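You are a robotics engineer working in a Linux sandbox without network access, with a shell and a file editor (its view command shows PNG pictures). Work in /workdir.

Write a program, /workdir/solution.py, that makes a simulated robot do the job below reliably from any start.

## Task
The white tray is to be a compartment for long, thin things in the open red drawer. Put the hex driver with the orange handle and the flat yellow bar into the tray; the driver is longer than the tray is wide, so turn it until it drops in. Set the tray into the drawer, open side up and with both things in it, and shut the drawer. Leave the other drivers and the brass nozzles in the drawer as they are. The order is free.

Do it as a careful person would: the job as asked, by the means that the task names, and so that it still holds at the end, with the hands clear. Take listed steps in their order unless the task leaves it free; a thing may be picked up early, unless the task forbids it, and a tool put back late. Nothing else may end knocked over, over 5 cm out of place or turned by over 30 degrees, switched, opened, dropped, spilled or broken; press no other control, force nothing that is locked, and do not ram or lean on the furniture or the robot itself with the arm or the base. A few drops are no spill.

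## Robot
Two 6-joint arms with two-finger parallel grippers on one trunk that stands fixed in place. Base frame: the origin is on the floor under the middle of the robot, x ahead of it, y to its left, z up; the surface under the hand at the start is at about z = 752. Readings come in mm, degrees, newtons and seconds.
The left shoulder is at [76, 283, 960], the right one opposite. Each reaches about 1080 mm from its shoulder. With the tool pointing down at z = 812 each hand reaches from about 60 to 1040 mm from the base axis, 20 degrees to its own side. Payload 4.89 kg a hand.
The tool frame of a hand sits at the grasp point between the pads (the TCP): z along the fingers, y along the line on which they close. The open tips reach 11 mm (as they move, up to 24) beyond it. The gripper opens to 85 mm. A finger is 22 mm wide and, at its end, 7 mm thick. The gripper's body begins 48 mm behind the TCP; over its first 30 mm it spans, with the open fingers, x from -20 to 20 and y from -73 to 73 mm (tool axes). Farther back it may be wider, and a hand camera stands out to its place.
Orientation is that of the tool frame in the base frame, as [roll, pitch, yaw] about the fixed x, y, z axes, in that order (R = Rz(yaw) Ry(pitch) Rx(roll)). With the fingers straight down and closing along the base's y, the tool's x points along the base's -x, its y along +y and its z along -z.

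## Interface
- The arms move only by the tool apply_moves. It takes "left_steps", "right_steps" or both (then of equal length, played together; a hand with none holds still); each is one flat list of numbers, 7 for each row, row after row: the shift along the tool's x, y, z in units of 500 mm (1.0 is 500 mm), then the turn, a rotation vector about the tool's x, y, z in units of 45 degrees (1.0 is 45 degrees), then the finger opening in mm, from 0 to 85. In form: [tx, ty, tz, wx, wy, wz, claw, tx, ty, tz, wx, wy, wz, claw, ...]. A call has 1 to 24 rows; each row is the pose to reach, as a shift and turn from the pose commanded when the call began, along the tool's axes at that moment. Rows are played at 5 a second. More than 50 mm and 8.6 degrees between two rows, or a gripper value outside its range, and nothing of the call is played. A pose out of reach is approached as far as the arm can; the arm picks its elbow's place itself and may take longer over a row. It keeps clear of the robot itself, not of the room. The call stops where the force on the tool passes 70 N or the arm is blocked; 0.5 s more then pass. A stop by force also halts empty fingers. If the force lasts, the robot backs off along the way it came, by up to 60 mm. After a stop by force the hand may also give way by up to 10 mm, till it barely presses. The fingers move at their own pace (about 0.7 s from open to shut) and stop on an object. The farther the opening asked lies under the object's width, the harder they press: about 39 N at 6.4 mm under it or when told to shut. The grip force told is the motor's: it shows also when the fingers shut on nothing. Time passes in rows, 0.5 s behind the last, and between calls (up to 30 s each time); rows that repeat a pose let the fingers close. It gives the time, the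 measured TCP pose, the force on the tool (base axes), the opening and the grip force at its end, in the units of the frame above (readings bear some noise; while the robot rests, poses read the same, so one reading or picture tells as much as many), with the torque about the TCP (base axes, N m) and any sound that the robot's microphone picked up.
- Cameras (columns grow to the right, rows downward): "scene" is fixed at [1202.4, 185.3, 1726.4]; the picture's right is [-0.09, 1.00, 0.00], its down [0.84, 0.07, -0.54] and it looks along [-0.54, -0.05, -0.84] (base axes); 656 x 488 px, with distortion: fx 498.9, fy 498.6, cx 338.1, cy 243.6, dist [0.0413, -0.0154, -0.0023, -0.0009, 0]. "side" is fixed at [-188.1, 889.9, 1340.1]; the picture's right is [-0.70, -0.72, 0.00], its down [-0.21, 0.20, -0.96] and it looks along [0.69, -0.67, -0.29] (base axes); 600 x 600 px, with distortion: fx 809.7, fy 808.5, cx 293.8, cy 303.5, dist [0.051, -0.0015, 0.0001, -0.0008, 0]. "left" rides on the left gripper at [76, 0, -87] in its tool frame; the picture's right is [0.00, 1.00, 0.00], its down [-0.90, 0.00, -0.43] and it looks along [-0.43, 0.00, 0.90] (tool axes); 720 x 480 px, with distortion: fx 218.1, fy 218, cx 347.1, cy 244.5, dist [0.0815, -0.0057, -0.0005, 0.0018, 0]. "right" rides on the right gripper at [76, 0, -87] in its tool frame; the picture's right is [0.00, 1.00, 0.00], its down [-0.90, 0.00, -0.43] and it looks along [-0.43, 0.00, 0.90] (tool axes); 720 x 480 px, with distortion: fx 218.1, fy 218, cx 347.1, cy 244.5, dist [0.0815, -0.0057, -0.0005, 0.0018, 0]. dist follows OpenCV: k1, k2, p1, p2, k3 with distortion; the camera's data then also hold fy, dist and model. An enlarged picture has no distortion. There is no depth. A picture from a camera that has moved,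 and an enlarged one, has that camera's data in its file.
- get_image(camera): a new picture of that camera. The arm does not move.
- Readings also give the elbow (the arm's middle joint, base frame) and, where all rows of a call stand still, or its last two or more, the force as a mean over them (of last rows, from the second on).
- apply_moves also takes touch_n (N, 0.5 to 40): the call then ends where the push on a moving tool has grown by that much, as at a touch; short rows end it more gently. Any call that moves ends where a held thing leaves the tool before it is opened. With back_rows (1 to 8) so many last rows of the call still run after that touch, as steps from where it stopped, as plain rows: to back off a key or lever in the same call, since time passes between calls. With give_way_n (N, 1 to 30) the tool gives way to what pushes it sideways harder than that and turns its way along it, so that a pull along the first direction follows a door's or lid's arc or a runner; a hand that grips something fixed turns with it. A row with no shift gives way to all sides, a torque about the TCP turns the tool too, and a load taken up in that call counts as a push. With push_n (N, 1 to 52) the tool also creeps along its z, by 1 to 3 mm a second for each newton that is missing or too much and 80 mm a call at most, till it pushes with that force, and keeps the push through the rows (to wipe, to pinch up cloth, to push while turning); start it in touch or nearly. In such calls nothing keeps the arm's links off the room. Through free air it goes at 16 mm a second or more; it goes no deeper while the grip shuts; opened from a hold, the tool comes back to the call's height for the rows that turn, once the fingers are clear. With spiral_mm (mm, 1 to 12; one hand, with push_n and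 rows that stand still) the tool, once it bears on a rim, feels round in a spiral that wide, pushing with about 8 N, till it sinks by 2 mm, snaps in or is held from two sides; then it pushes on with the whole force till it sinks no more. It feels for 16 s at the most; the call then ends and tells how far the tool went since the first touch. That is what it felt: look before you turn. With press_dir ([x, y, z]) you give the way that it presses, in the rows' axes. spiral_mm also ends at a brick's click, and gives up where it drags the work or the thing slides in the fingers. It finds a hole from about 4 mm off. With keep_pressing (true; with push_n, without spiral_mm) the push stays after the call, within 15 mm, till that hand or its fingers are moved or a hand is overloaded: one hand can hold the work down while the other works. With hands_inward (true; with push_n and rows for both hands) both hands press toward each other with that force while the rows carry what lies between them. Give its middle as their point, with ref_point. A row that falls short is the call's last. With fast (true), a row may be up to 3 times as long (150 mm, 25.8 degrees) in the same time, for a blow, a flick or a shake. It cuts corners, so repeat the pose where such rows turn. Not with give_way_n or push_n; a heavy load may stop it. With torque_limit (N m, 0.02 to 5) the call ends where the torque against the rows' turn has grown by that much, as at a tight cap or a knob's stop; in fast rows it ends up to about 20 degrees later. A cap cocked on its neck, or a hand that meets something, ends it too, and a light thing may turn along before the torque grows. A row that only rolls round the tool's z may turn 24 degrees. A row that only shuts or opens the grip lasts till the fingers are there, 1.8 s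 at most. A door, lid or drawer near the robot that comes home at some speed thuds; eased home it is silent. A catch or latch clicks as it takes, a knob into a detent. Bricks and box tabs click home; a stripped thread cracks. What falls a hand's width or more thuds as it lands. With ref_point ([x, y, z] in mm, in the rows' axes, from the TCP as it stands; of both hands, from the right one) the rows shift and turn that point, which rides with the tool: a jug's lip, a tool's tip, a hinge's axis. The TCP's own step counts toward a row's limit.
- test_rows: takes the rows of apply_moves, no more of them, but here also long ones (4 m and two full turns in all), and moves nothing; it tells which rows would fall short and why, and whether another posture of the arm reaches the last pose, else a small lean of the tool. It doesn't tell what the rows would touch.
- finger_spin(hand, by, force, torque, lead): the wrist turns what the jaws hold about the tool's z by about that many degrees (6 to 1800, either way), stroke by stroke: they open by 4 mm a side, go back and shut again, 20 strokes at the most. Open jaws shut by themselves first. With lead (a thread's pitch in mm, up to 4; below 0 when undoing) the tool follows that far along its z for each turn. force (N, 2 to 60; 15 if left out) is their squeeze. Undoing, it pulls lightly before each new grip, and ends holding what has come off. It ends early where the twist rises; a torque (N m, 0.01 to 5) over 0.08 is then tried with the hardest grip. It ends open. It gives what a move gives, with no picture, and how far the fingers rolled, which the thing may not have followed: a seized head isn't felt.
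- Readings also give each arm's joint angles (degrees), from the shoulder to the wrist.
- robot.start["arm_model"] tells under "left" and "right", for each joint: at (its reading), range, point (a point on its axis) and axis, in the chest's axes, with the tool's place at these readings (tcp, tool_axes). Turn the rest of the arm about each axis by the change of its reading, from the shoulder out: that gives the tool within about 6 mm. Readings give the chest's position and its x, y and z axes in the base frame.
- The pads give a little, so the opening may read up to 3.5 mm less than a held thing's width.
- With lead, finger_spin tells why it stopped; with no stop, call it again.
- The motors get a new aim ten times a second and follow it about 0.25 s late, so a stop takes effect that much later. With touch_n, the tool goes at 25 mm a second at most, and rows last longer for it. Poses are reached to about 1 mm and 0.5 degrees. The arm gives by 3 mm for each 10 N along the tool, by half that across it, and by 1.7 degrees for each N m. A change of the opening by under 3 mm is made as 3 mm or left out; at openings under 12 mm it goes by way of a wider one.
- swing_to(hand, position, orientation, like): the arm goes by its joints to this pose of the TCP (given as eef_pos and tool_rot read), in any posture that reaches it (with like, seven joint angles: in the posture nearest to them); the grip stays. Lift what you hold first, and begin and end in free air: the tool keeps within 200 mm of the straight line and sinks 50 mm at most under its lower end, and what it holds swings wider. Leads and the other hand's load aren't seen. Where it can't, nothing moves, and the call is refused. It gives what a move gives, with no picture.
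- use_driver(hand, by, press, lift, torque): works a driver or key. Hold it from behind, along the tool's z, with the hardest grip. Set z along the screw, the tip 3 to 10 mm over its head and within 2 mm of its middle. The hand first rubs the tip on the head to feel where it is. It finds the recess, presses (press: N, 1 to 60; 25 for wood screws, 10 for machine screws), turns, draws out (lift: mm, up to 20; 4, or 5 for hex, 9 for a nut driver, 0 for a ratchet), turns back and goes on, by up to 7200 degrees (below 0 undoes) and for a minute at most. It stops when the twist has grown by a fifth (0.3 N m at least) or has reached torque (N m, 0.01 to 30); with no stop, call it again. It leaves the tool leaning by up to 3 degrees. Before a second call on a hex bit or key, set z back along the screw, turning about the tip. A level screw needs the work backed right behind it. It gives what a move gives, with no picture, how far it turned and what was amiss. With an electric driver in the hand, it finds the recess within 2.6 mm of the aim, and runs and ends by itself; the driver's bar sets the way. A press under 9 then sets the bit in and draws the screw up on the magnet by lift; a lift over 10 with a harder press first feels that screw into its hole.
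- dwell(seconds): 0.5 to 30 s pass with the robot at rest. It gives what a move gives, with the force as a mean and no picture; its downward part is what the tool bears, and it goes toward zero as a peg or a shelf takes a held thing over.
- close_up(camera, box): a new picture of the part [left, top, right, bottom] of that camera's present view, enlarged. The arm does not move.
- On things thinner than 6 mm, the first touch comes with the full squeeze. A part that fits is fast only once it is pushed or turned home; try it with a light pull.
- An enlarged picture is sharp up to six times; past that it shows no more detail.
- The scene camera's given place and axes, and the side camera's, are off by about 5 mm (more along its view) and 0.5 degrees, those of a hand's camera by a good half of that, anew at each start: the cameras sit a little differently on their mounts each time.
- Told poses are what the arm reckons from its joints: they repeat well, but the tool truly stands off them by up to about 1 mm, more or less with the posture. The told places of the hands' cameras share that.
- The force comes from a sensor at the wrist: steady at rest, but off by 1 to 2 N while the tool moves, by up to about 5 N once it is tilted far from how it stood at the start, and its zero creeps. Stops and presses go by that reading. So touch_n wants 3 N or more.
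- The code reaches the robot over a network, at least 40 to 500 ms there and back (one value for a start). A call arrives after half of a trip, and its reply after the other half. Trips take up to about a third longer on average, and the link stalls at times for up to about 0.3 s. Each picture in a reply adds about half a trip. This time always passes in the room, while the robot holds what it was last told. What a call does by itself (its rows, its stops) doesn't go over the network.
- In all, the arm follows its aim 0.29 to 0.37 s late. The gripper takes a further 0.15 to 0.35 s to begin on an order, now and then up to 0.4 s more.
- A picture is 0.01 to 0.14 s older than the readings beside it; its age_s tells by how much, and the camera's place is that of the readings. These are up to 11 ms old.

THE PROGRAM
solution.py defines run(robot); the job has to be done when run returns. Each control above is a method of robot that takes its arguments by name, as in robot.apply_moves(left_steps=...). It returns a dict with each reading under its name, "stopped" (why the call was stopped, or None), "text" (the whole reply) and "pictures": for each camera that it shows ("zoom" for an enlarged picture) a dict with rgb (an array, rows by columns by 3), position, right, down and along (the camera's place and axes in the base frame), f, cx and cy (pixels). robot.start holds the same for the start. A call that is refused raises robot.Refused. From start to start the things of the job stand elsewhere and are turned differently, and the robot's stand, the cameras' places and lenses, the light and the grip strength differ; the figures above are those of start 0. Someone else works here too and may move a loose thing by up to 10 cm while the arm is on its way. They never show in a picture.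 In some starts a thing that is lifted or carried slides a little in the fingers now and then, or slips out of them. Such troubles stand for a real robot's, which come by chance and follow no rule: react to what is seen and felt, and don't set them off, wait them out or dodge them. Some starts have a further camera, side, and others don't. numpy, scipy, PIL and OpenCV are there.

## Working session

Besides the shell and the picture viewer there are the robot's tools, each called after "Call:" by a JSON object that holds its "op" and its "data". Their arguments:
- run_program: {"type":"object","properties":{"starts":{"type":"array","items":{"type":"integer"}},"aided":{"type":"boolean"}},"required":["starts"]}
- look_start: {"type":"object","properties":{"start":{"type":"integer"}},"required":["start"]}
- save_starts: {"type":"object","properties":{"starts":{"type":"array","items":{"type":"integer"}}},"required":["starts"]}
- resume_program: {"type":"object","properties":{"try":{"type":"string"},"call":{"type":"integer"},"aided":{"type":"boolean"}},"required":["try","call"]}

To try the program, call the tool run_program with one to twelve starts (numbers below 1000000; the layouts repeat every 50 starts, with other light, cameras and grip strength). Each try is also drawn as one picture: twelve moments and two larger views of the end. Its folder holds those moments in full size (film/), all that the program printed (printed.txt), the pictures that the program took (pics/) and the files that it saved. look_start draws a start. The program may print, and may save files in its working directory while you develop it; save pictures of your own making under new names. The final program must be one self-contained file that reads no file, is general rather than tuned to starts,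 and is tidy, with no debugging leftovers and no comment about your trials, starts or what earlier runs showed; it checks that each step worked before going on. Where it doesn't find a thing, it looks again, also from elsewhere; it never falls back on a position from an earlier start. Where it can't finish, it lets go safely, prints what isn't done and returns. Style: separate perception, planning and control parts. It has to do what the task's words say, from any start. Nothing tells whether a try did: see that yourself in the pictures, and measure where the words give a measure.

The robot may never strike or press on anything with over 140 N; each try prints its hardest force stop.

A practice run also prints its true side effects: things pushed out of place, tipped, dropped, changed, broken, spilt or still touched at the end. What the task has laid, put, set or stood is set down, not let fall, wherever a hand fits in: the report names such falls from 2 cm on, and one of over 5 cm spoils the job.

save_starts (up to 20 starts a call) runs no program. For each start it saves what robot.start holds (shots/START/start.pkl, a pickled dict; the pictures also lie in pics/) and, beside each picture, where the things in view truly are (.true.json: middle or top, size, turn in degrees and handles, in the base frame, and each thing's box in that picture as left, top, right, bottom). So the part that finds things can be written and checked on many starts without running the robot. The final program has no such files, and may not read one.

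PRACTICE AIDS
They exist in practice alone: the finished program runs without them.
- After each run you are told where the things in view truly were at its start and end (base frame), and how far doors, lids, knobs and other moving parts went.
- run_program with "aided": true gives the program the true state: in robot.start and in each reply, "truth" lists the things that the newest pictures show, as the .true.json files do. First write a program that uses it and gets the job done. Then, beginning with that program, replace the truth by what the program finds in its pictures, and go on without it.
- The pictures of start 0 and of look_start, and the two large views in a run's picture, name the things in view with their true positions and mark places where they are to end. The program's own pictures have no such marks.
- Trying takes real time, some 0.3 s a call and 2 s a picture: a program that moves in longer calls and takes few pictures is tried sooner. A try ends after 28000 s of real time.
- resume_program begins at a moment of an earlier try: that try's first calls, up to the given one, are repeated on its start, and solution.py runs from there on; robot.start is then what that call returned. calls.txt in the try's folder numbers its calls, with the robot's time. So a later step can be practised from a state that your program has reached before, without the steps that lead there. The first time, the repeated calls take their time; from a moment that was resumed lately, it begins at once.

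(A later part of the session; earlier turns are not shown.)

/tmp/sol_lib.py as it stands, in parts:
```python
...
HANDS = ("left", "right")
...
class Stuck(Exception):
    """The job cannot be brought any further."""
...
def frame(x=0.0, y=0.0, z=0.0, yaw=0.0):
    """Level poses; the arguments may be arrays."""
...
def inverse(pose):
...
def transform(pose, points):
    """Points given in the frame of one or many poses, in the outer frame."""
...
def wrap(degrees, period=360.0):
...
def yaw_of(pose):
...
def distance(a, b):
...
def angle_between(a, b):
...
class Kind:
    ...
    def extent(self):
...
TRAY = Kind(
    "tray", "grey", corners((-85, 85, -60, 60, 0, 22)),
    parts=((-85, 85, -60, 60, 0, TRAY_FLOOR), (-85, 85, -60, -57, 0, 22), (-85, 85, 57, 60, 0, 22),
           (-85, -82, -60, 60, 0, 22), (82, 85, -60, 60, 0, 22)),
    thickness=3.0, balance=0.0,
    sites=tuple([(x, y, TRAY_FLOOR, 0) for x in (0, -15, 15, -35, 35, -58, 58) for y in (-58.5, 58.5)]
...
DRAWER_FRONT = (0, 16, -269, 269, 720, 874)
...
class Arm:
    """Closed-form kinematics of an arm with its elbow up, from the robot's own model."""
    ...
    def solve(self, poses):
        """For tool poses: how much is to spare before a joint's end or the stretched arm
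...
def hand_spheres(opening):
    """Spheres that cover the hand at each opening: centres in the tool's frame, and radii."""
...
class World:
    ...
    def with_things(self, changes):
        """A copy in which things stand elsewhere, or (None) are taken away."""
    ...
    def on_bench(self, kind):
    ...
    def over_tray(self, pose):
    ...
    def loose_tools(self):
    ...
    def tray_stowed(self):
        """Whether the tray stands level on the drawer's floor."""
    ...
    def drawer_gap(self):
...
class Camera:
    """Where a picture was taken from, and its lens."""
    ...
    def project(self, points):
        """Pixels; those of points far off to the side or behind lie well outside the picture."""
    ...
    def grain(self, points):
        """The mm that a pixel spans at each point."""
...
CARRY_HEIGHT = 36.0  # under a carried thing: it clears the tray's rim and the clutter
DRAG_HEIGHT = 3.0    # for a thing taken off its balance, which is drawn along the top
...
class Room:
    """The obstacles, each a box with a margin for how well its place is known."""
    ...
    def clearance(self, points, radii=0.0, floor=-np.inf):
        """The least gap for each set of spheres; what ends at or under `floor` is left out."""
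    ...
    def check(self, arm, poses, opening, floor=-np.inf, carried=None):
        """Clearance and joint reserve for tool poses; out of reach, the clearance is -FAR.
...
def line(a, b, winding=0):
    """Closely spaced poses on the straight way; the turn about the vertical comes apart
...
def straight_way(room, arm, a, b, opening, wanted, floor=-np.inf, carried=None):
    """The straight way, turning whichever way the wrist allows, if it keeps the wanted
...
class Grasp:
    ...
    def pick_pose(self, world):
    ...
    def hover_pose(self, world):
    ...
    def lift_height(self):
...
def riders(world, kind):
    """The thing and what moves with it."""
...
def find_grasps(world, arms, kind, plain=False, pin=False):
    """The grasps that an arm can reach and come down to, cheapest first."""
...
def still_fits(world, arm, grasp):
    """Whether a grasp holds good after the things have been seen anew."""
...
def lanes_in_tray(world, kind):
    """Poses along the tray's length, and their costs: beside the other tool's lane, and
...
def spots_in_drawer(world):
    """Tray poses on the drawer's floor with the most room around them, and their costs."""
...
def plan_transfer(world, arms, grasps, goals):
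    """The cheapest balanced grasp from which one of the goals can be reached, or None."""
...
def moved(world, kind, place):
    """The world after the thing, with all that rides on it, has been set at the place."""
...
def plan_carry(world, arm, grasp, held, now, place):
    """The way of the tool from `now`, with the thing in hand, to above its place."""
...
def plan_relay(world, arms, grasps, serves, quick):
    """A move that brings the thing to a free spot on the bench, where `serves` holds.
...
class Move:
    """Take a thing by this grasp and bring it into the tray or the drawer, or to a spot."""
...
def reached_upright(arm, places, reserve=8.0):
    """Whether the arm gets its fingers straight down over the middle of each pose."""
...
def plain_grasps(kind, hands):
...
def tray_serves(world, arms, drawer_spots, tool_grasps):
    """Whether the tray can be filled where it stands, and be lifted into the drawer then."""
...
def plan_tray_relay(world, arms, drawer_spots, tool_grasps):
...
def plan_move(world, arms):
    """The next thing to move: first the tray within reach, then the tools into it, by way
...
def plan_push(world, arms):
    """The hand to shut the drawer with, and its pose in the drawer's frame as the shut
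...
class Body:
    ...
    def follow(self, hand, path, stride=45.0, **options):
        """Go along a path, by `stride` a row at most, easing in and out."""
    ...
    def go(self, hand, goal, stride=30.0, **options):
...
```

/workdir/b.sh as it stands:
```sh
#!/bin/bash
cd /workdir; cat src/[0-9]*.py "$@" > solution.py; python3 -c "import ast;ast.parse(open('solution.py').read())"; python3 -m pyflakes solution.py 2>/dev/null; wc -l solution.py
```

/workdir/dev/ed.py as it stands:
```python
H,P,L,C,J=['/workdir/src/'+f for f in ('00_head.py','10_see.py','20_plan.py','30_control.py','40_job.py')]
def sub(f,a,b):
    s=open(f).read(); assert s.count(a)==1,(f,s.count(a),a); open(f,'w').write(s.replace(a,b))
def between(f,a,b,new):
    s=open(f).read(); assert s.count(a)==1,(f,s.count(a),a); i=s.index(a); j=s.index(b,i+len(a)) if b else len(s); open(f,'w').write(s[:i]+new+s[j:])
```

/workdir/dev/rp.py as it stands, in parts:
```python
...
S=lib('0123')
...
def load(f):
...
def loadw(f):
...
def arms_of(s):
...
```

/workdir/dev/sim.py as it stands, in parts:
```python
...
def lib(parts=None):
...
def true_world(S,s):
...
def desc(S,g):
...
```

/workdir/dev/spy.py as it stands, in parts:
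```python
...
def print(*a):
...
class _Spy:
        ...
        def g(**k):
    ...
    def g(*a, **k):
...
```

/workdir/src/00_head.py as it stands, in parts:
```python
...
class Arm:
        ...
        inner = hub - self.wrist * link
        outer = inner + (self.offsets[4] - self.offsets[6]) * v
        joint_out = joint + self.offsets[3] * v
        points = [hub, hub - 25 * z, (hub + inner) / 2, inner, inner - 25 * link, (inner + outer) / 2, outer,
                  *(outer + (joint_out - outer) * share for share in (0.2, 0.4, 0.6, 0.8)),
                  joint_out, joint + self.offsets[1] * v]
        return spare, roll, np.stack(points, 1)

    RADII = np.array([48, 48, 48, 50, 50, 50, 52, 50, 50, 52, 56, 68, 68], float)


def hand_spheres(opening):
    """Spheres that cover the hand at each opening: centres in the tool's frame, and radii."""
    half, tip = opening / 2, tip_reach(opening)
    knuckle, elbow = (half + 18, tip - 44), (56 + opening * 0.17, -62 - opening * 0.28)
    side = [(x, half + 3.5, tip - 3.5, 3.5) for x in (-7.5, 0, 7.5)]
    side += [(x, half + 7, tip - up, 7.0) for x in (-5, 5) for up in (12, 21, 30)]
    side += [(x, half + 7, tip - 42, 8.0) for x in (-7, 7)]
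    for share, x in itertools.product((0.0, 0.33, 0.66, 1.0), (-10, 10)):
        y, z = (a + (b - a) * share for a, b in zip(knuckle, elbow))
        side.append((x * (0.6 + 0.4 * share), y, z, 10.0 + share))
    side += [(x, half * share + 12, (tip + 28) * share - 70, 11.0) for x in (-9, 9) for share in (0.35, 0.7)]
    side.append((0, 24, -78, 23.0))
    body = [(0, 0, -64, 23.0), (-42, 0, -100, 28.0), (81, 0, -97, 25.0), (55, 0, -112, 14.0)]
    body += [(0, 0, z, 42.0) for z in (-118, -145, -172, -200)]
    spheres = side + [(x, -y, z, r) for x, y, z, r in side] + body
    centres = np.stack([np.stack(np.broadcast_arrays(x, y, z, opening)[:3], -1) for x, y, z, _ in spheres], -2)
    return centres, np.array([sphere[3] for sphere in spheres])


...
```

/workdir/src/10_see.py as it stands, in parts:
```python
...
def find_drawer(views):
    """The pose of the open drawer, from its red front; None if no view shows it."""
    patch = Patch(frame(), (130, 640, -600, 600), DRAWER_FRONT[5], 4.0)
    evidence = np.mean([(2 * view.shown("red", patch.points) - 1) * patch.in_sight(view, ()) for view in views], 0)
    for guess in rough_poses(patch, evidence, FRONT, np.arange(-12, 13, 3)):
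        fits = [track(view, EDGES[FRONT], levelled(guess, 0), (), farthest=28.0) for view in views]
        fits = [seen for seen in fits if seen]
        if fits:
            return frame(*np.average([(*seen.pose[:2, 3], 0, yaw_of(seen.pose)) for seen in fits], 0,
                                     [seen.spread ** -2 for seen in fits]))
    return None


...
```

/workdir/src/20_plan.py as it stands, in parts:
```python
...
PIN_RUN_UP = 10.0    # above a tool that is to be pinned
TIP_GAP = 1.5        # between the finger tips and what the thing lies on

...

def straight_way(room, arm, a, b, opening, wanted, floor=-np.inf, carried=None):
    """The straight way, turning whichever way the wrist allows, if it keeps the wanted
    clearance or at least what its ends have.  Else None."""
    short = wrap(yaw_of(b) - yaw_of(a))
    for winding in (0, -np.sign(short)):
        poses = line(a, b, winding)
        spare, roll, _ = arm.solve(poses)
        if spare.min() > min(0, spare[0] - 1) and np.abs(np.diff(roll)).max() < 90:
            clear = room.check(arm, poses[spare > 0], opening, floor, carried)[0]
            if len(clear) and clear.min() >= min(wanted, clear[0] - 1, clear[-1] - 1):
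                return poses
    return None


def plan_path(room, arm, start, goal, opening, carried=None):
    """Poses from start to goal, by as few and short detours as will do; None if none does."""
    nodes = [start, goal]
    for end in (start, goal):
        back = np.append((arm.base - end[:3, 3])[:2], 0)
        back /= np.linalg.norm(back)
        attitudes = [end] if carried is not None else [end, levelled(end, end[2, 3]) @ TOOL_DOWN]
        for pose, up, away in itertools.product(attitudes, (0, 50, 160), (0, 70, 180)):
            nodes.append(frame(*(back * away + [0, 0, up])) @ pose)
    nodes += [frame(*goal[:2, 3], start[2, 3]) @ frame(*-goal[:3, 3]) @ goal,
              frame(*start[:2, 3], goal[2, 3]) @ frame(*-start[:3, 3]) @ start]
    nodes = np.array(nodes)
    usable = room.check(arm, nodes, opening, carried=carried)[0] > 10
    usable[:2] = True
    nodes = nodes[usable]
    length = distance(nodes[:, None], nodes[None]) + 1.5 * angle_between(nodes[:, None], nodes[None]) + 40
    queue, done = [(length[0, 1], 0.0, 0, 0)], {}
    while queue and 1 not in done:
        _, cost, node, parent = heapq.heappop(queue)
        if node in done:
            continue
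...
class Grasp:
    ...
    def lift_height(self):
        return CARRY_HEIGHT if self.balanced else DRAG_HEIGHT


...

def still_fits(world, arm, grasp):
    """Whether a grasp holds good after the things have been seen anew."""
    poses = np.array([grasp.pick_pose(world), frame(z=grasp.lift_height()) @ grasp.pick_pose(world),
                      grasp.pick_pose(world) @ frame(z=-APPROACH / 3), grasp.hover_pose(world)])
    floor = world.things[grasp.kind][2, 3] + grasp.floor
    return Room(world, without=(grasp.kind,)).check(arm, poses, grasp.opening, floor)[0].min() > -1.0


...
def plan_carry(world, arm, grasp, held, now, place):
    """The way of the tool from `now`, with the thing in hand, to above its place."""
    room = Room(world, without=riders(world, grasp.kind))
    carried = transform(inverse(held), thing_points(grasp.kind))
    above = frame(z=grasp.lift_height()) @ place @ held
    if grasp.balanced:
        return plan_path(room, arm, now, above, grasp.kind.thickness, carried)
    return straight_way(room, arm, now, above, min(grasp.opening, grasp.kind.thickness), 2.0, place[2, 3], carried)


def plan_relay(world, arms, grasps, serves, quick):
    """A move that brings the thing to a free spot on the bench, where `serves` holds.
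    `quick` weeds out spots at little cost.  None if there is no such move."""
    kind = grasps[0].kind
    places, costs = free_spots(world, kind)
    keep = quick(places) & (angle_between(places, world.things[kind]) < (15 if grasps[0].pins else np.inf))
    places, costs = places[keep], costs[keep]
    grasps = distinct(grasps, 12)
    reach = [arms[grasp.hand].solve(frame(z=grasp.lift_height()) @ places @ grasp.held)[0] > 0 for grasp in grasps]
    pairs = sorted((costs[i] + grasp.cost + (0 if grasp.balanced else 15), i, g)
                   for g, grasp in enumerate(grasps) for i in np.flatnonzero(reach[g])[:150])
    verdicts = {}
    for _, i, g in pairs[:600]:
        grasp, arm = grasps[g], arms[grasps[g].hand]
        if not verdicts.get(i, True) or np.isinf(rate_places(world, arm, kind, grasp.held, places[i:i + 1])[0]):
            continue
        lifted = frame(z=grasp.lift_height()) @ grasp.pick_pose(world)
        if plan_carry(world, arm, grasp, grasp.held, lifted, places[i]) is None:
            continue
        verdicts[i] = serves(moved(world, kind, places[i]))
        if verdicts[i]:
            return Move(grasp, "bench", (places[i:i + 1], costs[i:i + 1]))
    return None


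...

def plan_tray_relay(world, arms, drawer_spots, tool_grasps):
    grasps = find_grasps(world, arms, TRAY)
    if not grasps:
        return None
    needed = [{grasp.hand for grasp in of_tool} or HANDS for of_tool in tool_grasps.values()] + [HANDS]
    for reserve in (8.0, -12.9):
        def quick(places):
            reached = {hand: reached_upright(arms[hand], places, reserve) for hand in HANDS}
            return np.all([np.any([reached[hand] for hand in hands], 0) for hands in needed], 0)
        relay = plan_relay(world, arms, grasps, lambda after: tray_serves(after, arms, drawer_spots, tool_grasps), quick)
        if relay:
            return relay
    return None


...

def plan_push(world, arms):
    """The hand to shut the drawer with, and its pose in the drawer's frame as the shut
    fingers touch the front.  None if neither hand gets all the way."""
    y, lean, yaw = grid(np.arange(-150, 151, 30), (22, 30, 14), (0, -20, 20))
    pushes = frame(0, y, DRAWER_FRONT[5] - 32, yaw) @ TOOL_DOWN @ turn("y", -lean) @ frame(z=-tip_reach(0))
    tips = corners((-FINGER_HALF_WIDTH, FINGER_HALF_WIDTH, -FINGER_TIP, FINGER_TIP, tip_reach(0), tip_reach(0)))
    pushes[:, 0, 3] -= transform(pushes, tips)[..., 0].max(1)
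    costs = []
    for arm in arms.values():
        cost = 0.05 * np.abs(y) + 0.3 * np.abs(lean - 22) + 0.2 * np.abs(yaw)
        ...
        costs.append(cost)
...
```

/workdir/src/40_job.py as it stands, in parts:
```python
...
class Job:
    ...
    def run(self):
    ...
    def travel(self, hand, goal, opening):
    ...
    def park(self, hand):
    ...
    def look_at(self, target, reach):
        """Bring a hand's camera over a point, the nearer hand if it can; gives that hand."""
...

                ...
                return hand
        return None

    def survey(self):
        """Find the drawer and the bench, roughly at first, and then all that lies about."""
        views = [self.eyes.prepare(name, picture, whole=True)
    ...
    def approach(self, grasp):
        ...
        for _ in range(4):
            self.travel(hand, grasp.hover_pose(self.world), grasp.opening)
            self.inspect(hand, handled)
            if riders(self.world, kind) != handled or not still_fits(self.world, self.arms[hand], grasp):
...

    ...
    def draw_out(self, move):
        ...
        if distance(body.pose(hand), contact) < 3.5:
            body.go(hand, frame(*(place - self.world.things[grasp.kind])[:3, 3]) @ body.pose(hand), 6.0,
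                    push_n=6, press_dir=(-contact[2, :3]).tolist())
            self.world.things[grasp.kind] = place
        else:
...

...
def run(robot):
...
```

View /workdir/v/a.png

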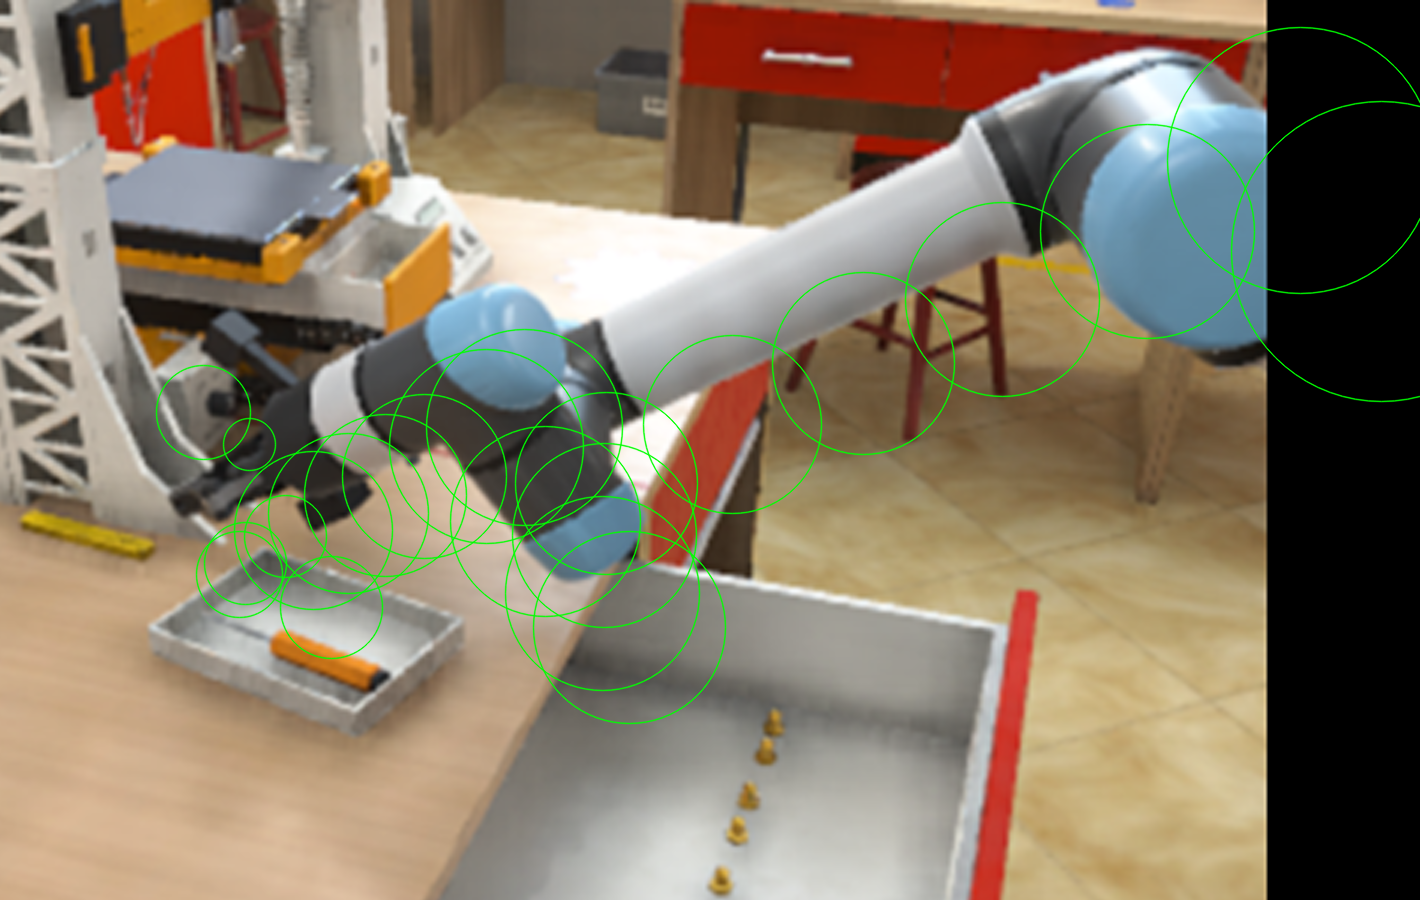

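```bash
cd /workdir/dev; python3 - <<'E'
from rp import *
import json
w=loadw('../runs/012_start9/w133.pkl'); arms=arms_of(9)
m=S.plan_move(w,arms); g=m.grasp; arm=arms[g.hand]; T=g.hover_pose(w)
j=json.load(open('../runs/012_start9/pics/000_scene.json')); im=cv2.imread('../runs/012_start9/film/09_429s.png'); o=cv2.imread('../runs/012_start9/pics/000_scene.png')
j['rgb']=o; c=S.Camera(j)
W=round(400*o.shape[1]/o.shape[0]); im=im[:,(640-W)//2:(640-W)//2+W]
k=3; im=cv2.resize(im,(o.shape[1]*k,o.shape[0]*k),interpolation=cv2.INTER_CUBIC)
cs,r=S.hand_spheres(np.array(0.)); P=np.vstack([S.transform(T,cs),arm.solve(T[None])[2][0]]); R=np.r_[r,S.Arm.RADII]
for p,rr in zip(P,R):
    if rr>12: cv2.circle(im,tuple(np.int32((c.project(p[None])[0]+.5)*k)),int(k*rr/c.grain(p[None])[0]),(0,255,0),1,cv2.LINE_AA)
cv2.imwrite('../v/a.png',im[:1000,500:])
E
```

```text
(no output)
```

View /workdir/v/a.png

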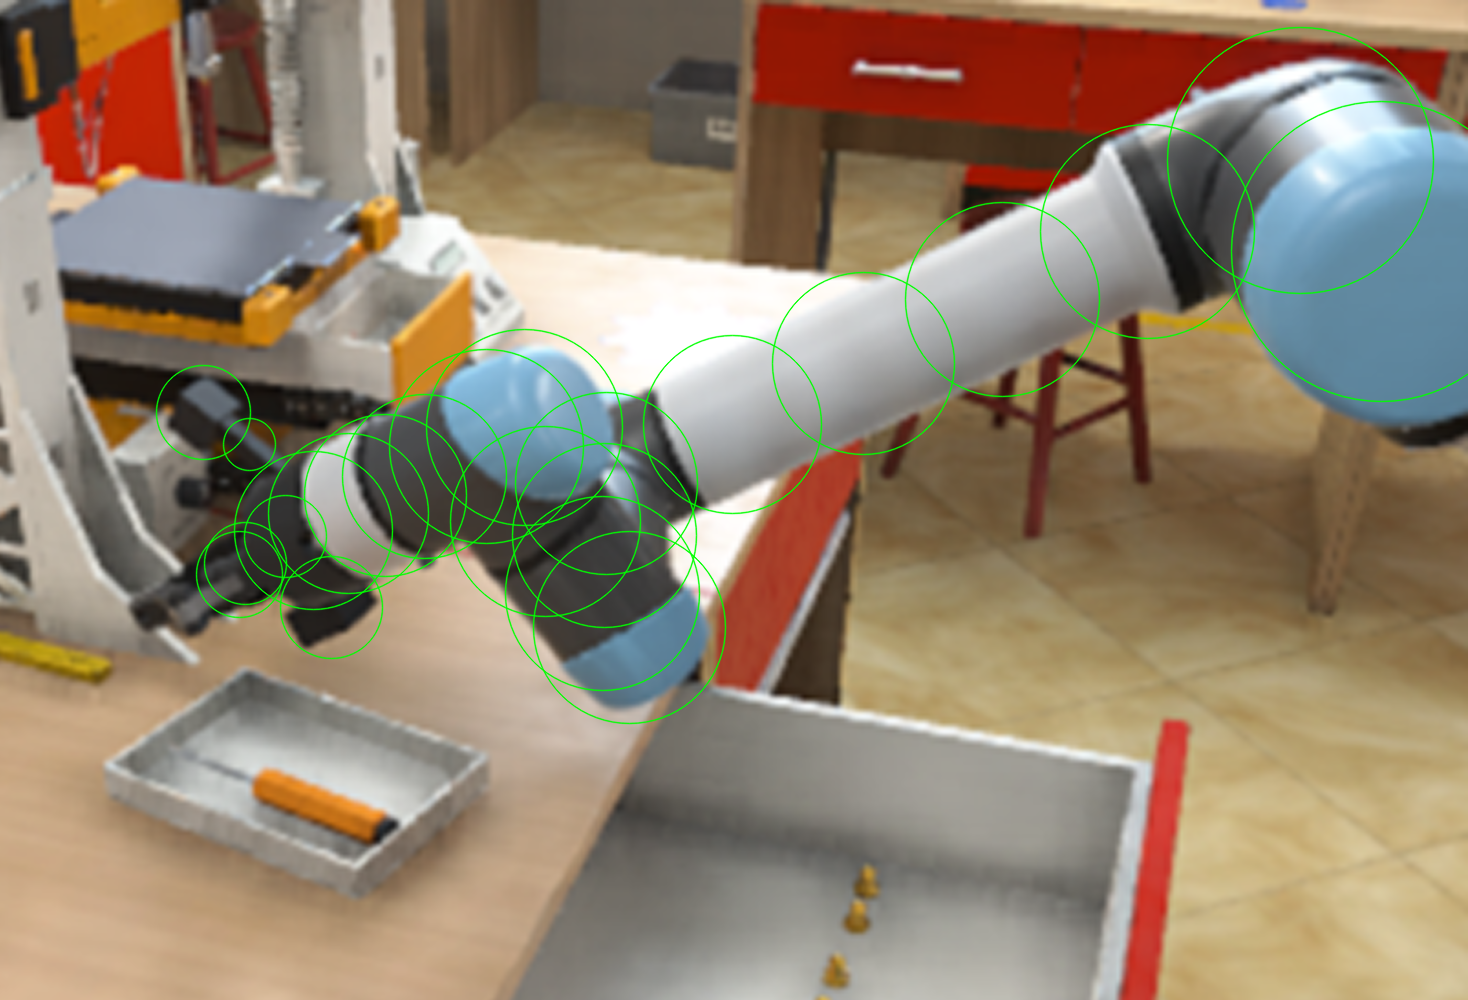

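```bash
cd /workdir/dev; cat > /tmp/e.py <<'E'
from ed import *
sub(H,'RADII = np.array([48, 48, 48, 50, 50, 50, 52, 50, 50, 52, 56, 68, 68], float)','RADII = np.array([54, 54, 54, 56, 56, 56, 60, 56, 56, 58, 62, 74, 74], float)')
sub(H,'''    body = [(0, 0, -64, 23.0), (-42, 0, -100, 28.0), (81, 0, -97, 25.0), (55, 0, -112, 14.0)]
    body += [(0, 0, z, 42.0) for z in (-118, -145, -172, -200)]''','''    body = [(0, 0, -64, 23.0), (-42, 0, -100, 31.0), (81, 0, -97, 27.0), (55, 0, -112, 16.0)]
    body += [(0, 0, z, 45.0) for z in (-118, -145, -172, -200)]''')
between(L,'def straight_way(','def plan_path','''def straight_way(room, arm, a, b, opening, wanted, floor=-np.inf, carried=None):
    """The straight way, turning whichever way the wrist allows, if it keeps the wanted
    clearance; near its ends, what those have will do.  Else None."""
    short = wrap(yaw_of(b) - yaw_of(a))
    for winding in (0, -np.sign(short)):
        poses = line(a, b, winding)
        spare, roll, _ = arm.solve(poses)
        if spare.min() > min(0, spare[0] - 1) and spare[-1] > 0 and np.abs(np.diff(roll)).max() < 90:
            reached = poses[spare > 0]
            clear = room.check(arm, reached, opening, floor, carried)[0]
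            near_ends = [clear[end] - 1 + 0.08 * np.maximum(distance(reached, poses[end]) - 40, 0) for end in (0, -1)]
            if np.all(clear >= np.minimum(wanted, np.minimum(*near_ends))):
                return poses
    return None


''')
sub(L,'''    nodes = np.array(nodes)
''','''    for end, ahead, z in itertools.product((start, goal), (430, 600), (1020, 1170)):
        nodes.append(frame(*(arm.base[:2] + [ahead, 0] - end[:2, 3]), z - end[2, 3]) @ end)
    nodes = np.array(nodes)
''')
sub(L,"min(grasp.opening, grasp.kind.thickness), 2.0, place[2, 3], carried)","min(grasp.opening, grasp.kind.thickness), 5.0, place[2, 3], carried)")
sub(L,'''        return CARRY_HEIGHT if self.balanced else DRAG_HEIGHT''','''        return CARRY_HEIGHT if self.balanced else 0.0 if self.pins else DRAG_HEIGHT''')
sub(L,'''    keep = quick(places) & (angle_between(places, world.things[kind]) < (15 if grasps[0].pins else np.inf))
''','''    keep = quick(places)
    if grasps[0].pins:
        keep &= (angle_between(places, world.things[kind]) < 1) & (distance(places, world.things[kind]) < PIN_TRAVEL)
''')
sub(L,'''TIP_GAP = 1.5 ''','''PIN_TRAVEL = 190.0   # the farthest that it is slid
TIP_GAP = 1.5 ''')
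between(L,'def plan_tray_relay(','def plan_push','''def plan_tray_relay(world, arms, tool_grasps, serves):
    grasps = find_grasps(world, arms, TRAY)
    if not grasps:
        return None
    needed = [{grasp.hand for grasp in of_tool} or HANDS for of_tool in tool_grasps.values()] + [HANDS]
    for reserve in (8.0, -12.9):
        def quick(places):
            reached = {hand: reached_upright(arms[hand], places, reserve) for hand in HANDS}
            return np.all([np.any([reached[hand] for hand in hands], 0) for hands in needed], 0)
        relay = plan_relay(world, arms, grasps, serves, quick)
        if relay:
            return relay
    return None


def plan_tool_relay(world, arms, kind, grasps, hands=HANDS):
    """Bring a tool to where one of these hands can lift it: in the fingers if they get a
    fair hold of it, else under their tips."""
    def quick(places):
        return np.any([reached_upright(arms[hand], places) for hand in hands], 0)

    def serves(after):
        return any(grasp.hand in hands and grasp.balanced for grasp in find_grasps(after, arms, kind, plain=True))

    fair = [grasp for grasp in grasps if grasp.cost < 90]
    move = fair and plan_relay(world, arms, fair, serves, quick)
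    for fallback in (lambda: find_grasps(world, arms, kind, pin=True), lambda: grasps[len(fair):]):
        others = [] if move else fallback()
        move = move or others and plan_relay(world, arms, others, serves, quick)
    return move or None


def still_open(world, arms, relay):
    """Whether a relay that was planned with the tray left out can be made all the same."""
    grasp, arm, place = relay.grasp, arms[relay.grasp.hand], relay.spots[0][0]
    lifted = frame(z=grasp.lift_height()) @ grasp.pick_pose(world)
    return (still_fits(world, arm, grasp, least=min(4, 0)) and plan_carry(world, arm, grasp, grasp.held, lifted, place) is not None
            and distance(world.things[TRAY], place) > 170)


def plan_move(world, arms):
    """The next thing to move: tools out of tight spots, the tray within reach, the tools
    into it, by way of a handier spot if need be, and then the tray into the drawer.
    None if nothing can be moved."""
    tool_grasps = {kind: find_grasps(world, arms, kind) for kind in world.loose_tools()}
    drawer_spots = None if world.tray_stowed() else spots_in_drawer(world)

    def serves(after):
        return tray_serves(after, arms, drawer_spots, tool_grasps)

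    def moves():
        for kind, grasps in tool_grasps.items():
            if not any(grasp.balanced for grasp in grasps):
                yield plan_tool_relay(world, arms, kind, grasps)
        if world.on_bench(TRAY) and not serves(world):
            yield plan_tray_relay(world, arms, tool_grasps, serves)
        if not tool_grasps:
            grasp = plan_transfer(world, arms, find_grasps(world, arms, TRAY), drawer_spots)
            yield grasp and Move(grasp, "drawer")
        for kind, grasps in tool_grasps.items():
            grasp = plan_transfer(world, arms, grasps, lanes_in_tray(world, kind))
            yield grasp and Move(grasp, "tray")
        for kind, grasps in tool_grasps.items():
            lanes = lanes_in_tray(world, kind)
            hands = [hand for hand in HANDS if plan_transfer(world, arms, plain_grasps(kind, [hand]), lanes)]
            yield hands and plan_tool_relay(world, arms, kind, grasps, hands)
        bare = world.with_things(dict.fromkeys(riders(world, TRAY)))
        for kind in tool_grasps if world.on_bench(TRAY) else ():
            relay = plan_tool_relay(bare, arms, kind, find_grasps(bare, arms, kind))
            yield relay and plan_tray_relay(world, arms, {}, lambda after: still_open(after, arms, relay))

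    return next(filter(None, moves()), None)


''')
sub(L,'still_fits(world, arm, grasp, least=min(4, 0))','still_fits(world, arm, grasp)')
sub(J,'''            body.go(hand, frame(*(place - self.world.things[grasp.kind])[:3, 3]) @ body.pose(hand), 6.0,
                    push_n=6, press_dir=(-contact[2, :3]).tolist())
''','''            pressing = frame(z=-1.5) @ body.pose(hand)
            body.follow(hand, line(pressing, frame(*(place - self.world.things[grasp.kind])[:3, 3]) @ pressing), 10.0)
''')
sub(J,'''            self.travel(hand, grasp.hover_pose(self.world), grasp.opening)
''','''            self.world.misses.append(grasp.pick_pose(self.world))   # unless the hand gets there
            self.travel(hand, grasp.hover_pose(self.world), grasp.opening)
            self.world.misses.pop()
''')
between(P,'''        fits = [seen for seen in fits if seen]
        if fits:''','''    return None


def find_bench''','''        fits = [(seen.pose, np.hypot(seen.spread, (distance(view.pose, seen.pose @ frame(z=DRAWER_FRONT[5])) / 300) ** 2))
                for seen, view in zip(fits, views) if seen]
        if fits:
            return frame(*np.average([(*pose[:2, 3], 0, yaw_of(pose)) for pose, _ in fits], 0,
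                                     [doubt ** -2 for _, doubt in fits]))
''')
E
PYTHONPATH=. python3 /tmp/e.py; cat > fuzz.py <<'E'
import sys, time, pickle, traceback, numpy as np
from sim import lib, true_world, desc
S=lib()
np.set_printoptions(suppress=True,precision=0,linewidth=200)
class Body(S.Body):
    def __init__(s,st,arms):
        s.opening={h:85. for h in S.HANDS}; s.reading=st; s.p={h:S.Body.pose(s,h) for h in S.HANDS}; s.g=dict(s.opening); s.arms=arms; s.thick=0; s.rows=0; s.low=99; s.job=None
    def pose(s,h): return s.p[h]
    def gap(s,h): return s.g[h]
    def play(s,h,poses,**o):
        poses=np.asarray(poses); s.rows+=len(poses)+3
        w=s.job.world
        if s.job.pushing and 'touch_n' in o:
            x=(S.inverse(w.drawer)@poses@S.inverse(s.job.pushing[0]))[:,0,3]
            if x.max()>w.drawer_gap(): s.p[h]=poses[np.argmax(x>w.drawer_gap())]; return 'touch'
        elif 'touch_n' in o and s.job.floor is not None and poses[-1][2,3]<s.job.floor:
            p=poses[-1].copy(); p[2,3]=s.job.floor; s.p[h]=p; return 'touch'
        if s.arms[h].solve(poses)[0].min()<-6: s.job.log.append('   !! out of reach')
        s.p[h]=poses[-1]; s.g[h]=s.opening[h] or s.thick
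class Job(S.Job):
    def __init__(s,st,w):
        s.arms={h:S.Arm(st,h) for h in S.HANDS}; s.body=Body(st,s.arms); s.body.job=s
        class E: mounts={h:S.inverse(s.body.pose(h))@S.Camera(st['pictures'][h]).pose for h in S.HANDS}
        s.eyes=E; s.world=w; s.last_seen={}; s.looks=[]; s.shut=False; s.log=[]; s.pushing=None; s.floor=None; s.moves=0
        s.look_at(S.transform(w.drawer,[(150,0,812)])[0],440); s.survey_bench()
    def survey_bench(s):
        for x,y in s.OVERVIEWS: s.look_at(S.transform(s.world.bench,[(x,y,900)])[0],400)
        if s.looks: raise S.Stuck('no move')
    def inspect(s,*a): pass
    def forget(s,k): pass
    def check_hold(s,g,held,also=()):
        s.world=S.moved(s.world,g.kind,s.body.pose(g.hand)@S.inverse(held)); return held,None
    def approach(s,g):
        s.body.thick=0 if g.pins else g.kind.thickness; s.floor=None; s.moves+=1; s.log.append('   '+desc(S,g)); super().approach(g)
    def draw_out(s,m):
        s.floor=m.grasp.pick_pose(s.world)[2,3]; super().draw_out(m); s.log[-1]+=f" -> pin {(S.inverse(s.world.bench)@m.spots[0][0])[:2,3]}"
    def lower(s,h,k,goal,slack):
        s.floor=goal[2,3]; return super().lower(h,k,goal,slack)
    def deliver(s,m):
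        super().deliver(m); s.log[-1]+=f" -> {m.goal} {(S.inverse(s.world.bench)@s.world.things[m.grasp.kind])[:2,3]}"
    def shut_drawer(s):
        p=S.plan_push(s.world,s.arms); s.pushing=p and [p[1]]; s.body.thick=0; super().shut_drawer()
def layout(seed):
    s=seed%30; w=true_world(S,s); r=np.random.default_rng(seed)
    if seed>=30:
        for k in list(w.things):
            for _ in range(200):
                a,d=r.uniform(0,6.3),r.uniform(0,100); p=S.frame(*(w.things[k][:3,3]+[d*np.cos(a),d*np.sin(a),0]),r.uniform(0,360))
                pts=S.transform(p,[(x,y,z) for x in np.linspace(*k.extent[:2],24) for y in np.linspace(*k.extent[2:4],9) for z in k.extent[4:]])
                if S.Room(w,without=(k,)).clearance(pts[None],floor=900)[0]>6 and S.transform(S.inverse(w.bench),pts)[:,0].min()>-5 and not (k is not S.TRAY and w.over_tray(p)): w.things[k]=p; break
    return s,w
def one(seed,verbose=False):
    s,w=layout(seed); st=pickle.load(open(f'/workdir/shots/{s}/start.pkl','rb'))
    head=f"{seed} bench {w.bench[:2,3]} "+' '.join(f"{k.name} {(S.inverse(w.bench)@p)[:2,3]} {S.yaw_of(p):.0f}" for k,p in w.things.items())
    t=time.process_time(); log=[]; S.print=lambda *a: log.append('   '+' '.join(a)); ok=False; j=None
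    try:
        j=Job(st,w); j.log=log; j.run(); [j.park(h) for h in S.HANDS]; ok=True
    except (S.Stuck,S.Setback) as e: log.append('   FAIL '+str(e))
    except Exception: log.append(traceback.format_exc())
    t=time.process_time()-t
    odd=not ok or any('Setback' in l or '!!' in l for l in log) or t>25 or j.moves>6
    if odd or verbose: print(head,'OK' if ok else 'FAILED',f'cpu {t:.0f}\n'+'\n'.join(list(dict.fromkeys(log))[:12]),flush=True)
    return ok,t,j.moves if j else 0
if __name__=='__main__':
    a=sys.argv[1:]; v='-v' in a; a=[x for x in a if x!='-v']
    seeds=sum([list(range(*map(int,x.split(':')))) if ':' in x else [int(x)] for x in a],[])
    R=np.array([one(x,v) for x in seeds]); print('ok',int(R[:,0].sum()),'of',len(R),'cpu',R[:,1].mean().round(1),'moves',np.bincount(R[:,2].astype(int)))
E
export OMP_NUM_THREADS=1 OPENBLAS_NUM_THREADS=1; python3 fuzz.py -v 6 9 26 > /tmp/o1.txt & python3 fuzz.py 0:30 > /tmp/o2.txt; wait; cat /tmp/o1.txt /tmp/o2.txt
```

```text
6 bench [626. 117.] driver [93. 66.] -2 bar [ 259. -289.] 28 tray [101. -65.] 37 OK cpu 9
   left bar tilt 44 skew 0 cant 0 at [32. -8.] open 0 bal 0 cost 19 -> pin [ 180. -280.]
   left driver tilt 0 skew 0 cant 0 at [-24.   0.] open 37 bal 1 cost 0 -> tray [ 91. -51.]
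   right bar tilt 24 skew 0 cant 0 at [4. 0.] open 34 bal 1 cost 12 -> tray [116. -85.]
   right tray tilt 0 skew 0 cant 0 at [ 0. 58.] open 21 bal 1 cost 9 -> drawer [-121.  111.]
9 bench [676. -33.] driver [144. 351.] -1 bar [369. -78.] 174 tray [312.  59.] -13 OK cpu 8
   right bar tilt 56 skew 0 cant 0 at [37.  2.] open 0 bal 0 cost 28 -> pin [180. -80.]
   left tray tilt 24 skew 0 cant 0 at [-11.  58.] open 21 bal 1 cost 23 -> bench [180.  95.]
   left driver tilt 0 skew 0 cant 0 at [-24.   0.] open 37 bal 1 cost 0 -> tray [184. 112.]
   right bar tilt 12 skew 0 cant 0 at [-2.  0.] open 34 bal 1 cost 6 -> tray [174.  71.]
   left tray tilt 0 skew 0 cant 0 at [ 0. 58.] open 21 bal 1 cost 12 -> drawer [-131.  127.]
26 bench [576.  67.] driver [124. 310.] -81 bar [ 222. -340.] 70 tray [130. -38.] 84 OK cpu 9
   right bar tilt 44 skew 0 cant 0 at [-41.  -8.] open 0 bal 0 cost 22 -> pin [ 200. -280.]
   left driver tilt 0 skew 0 cant 0 at [-24.   0.] open 37 bal 1 cost 0 -> tray [147. -40.]
   right bar tilt 12 skew 0 cant 0 at [12.  0.] open 34 bal 1 cost 18 -> tray [105. -35.]
   right tray tilt 0 skew 0 cant 0 at [  0. -58.] open 21 bal 1 cost 9 -> drawer [-131.  127.]
ok 3 of 3 cpu 8.6 moves [0 0 0 0 2 1]
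ok 30 of 30 cpu 7.3 moves [ 0  0  0 15 14  1]
```

```bash
cd /workdir; ./b.sh dev/spy.py; cd dev; export OMP_NUM_THREADS=1 OPENBLAS_NUM_THREADS=1; cp -r /workdir/src /tmp/src_snap; nohup python3 fuzz.py 30:180 > /tmp/f1.txt 2>&1 & sleep 3; nohup python3 fuzz.py 180:330 > /tmp/f2.txt 2>&1 & sleep 3; echo started
```

```text
1933 solution.py
started
```

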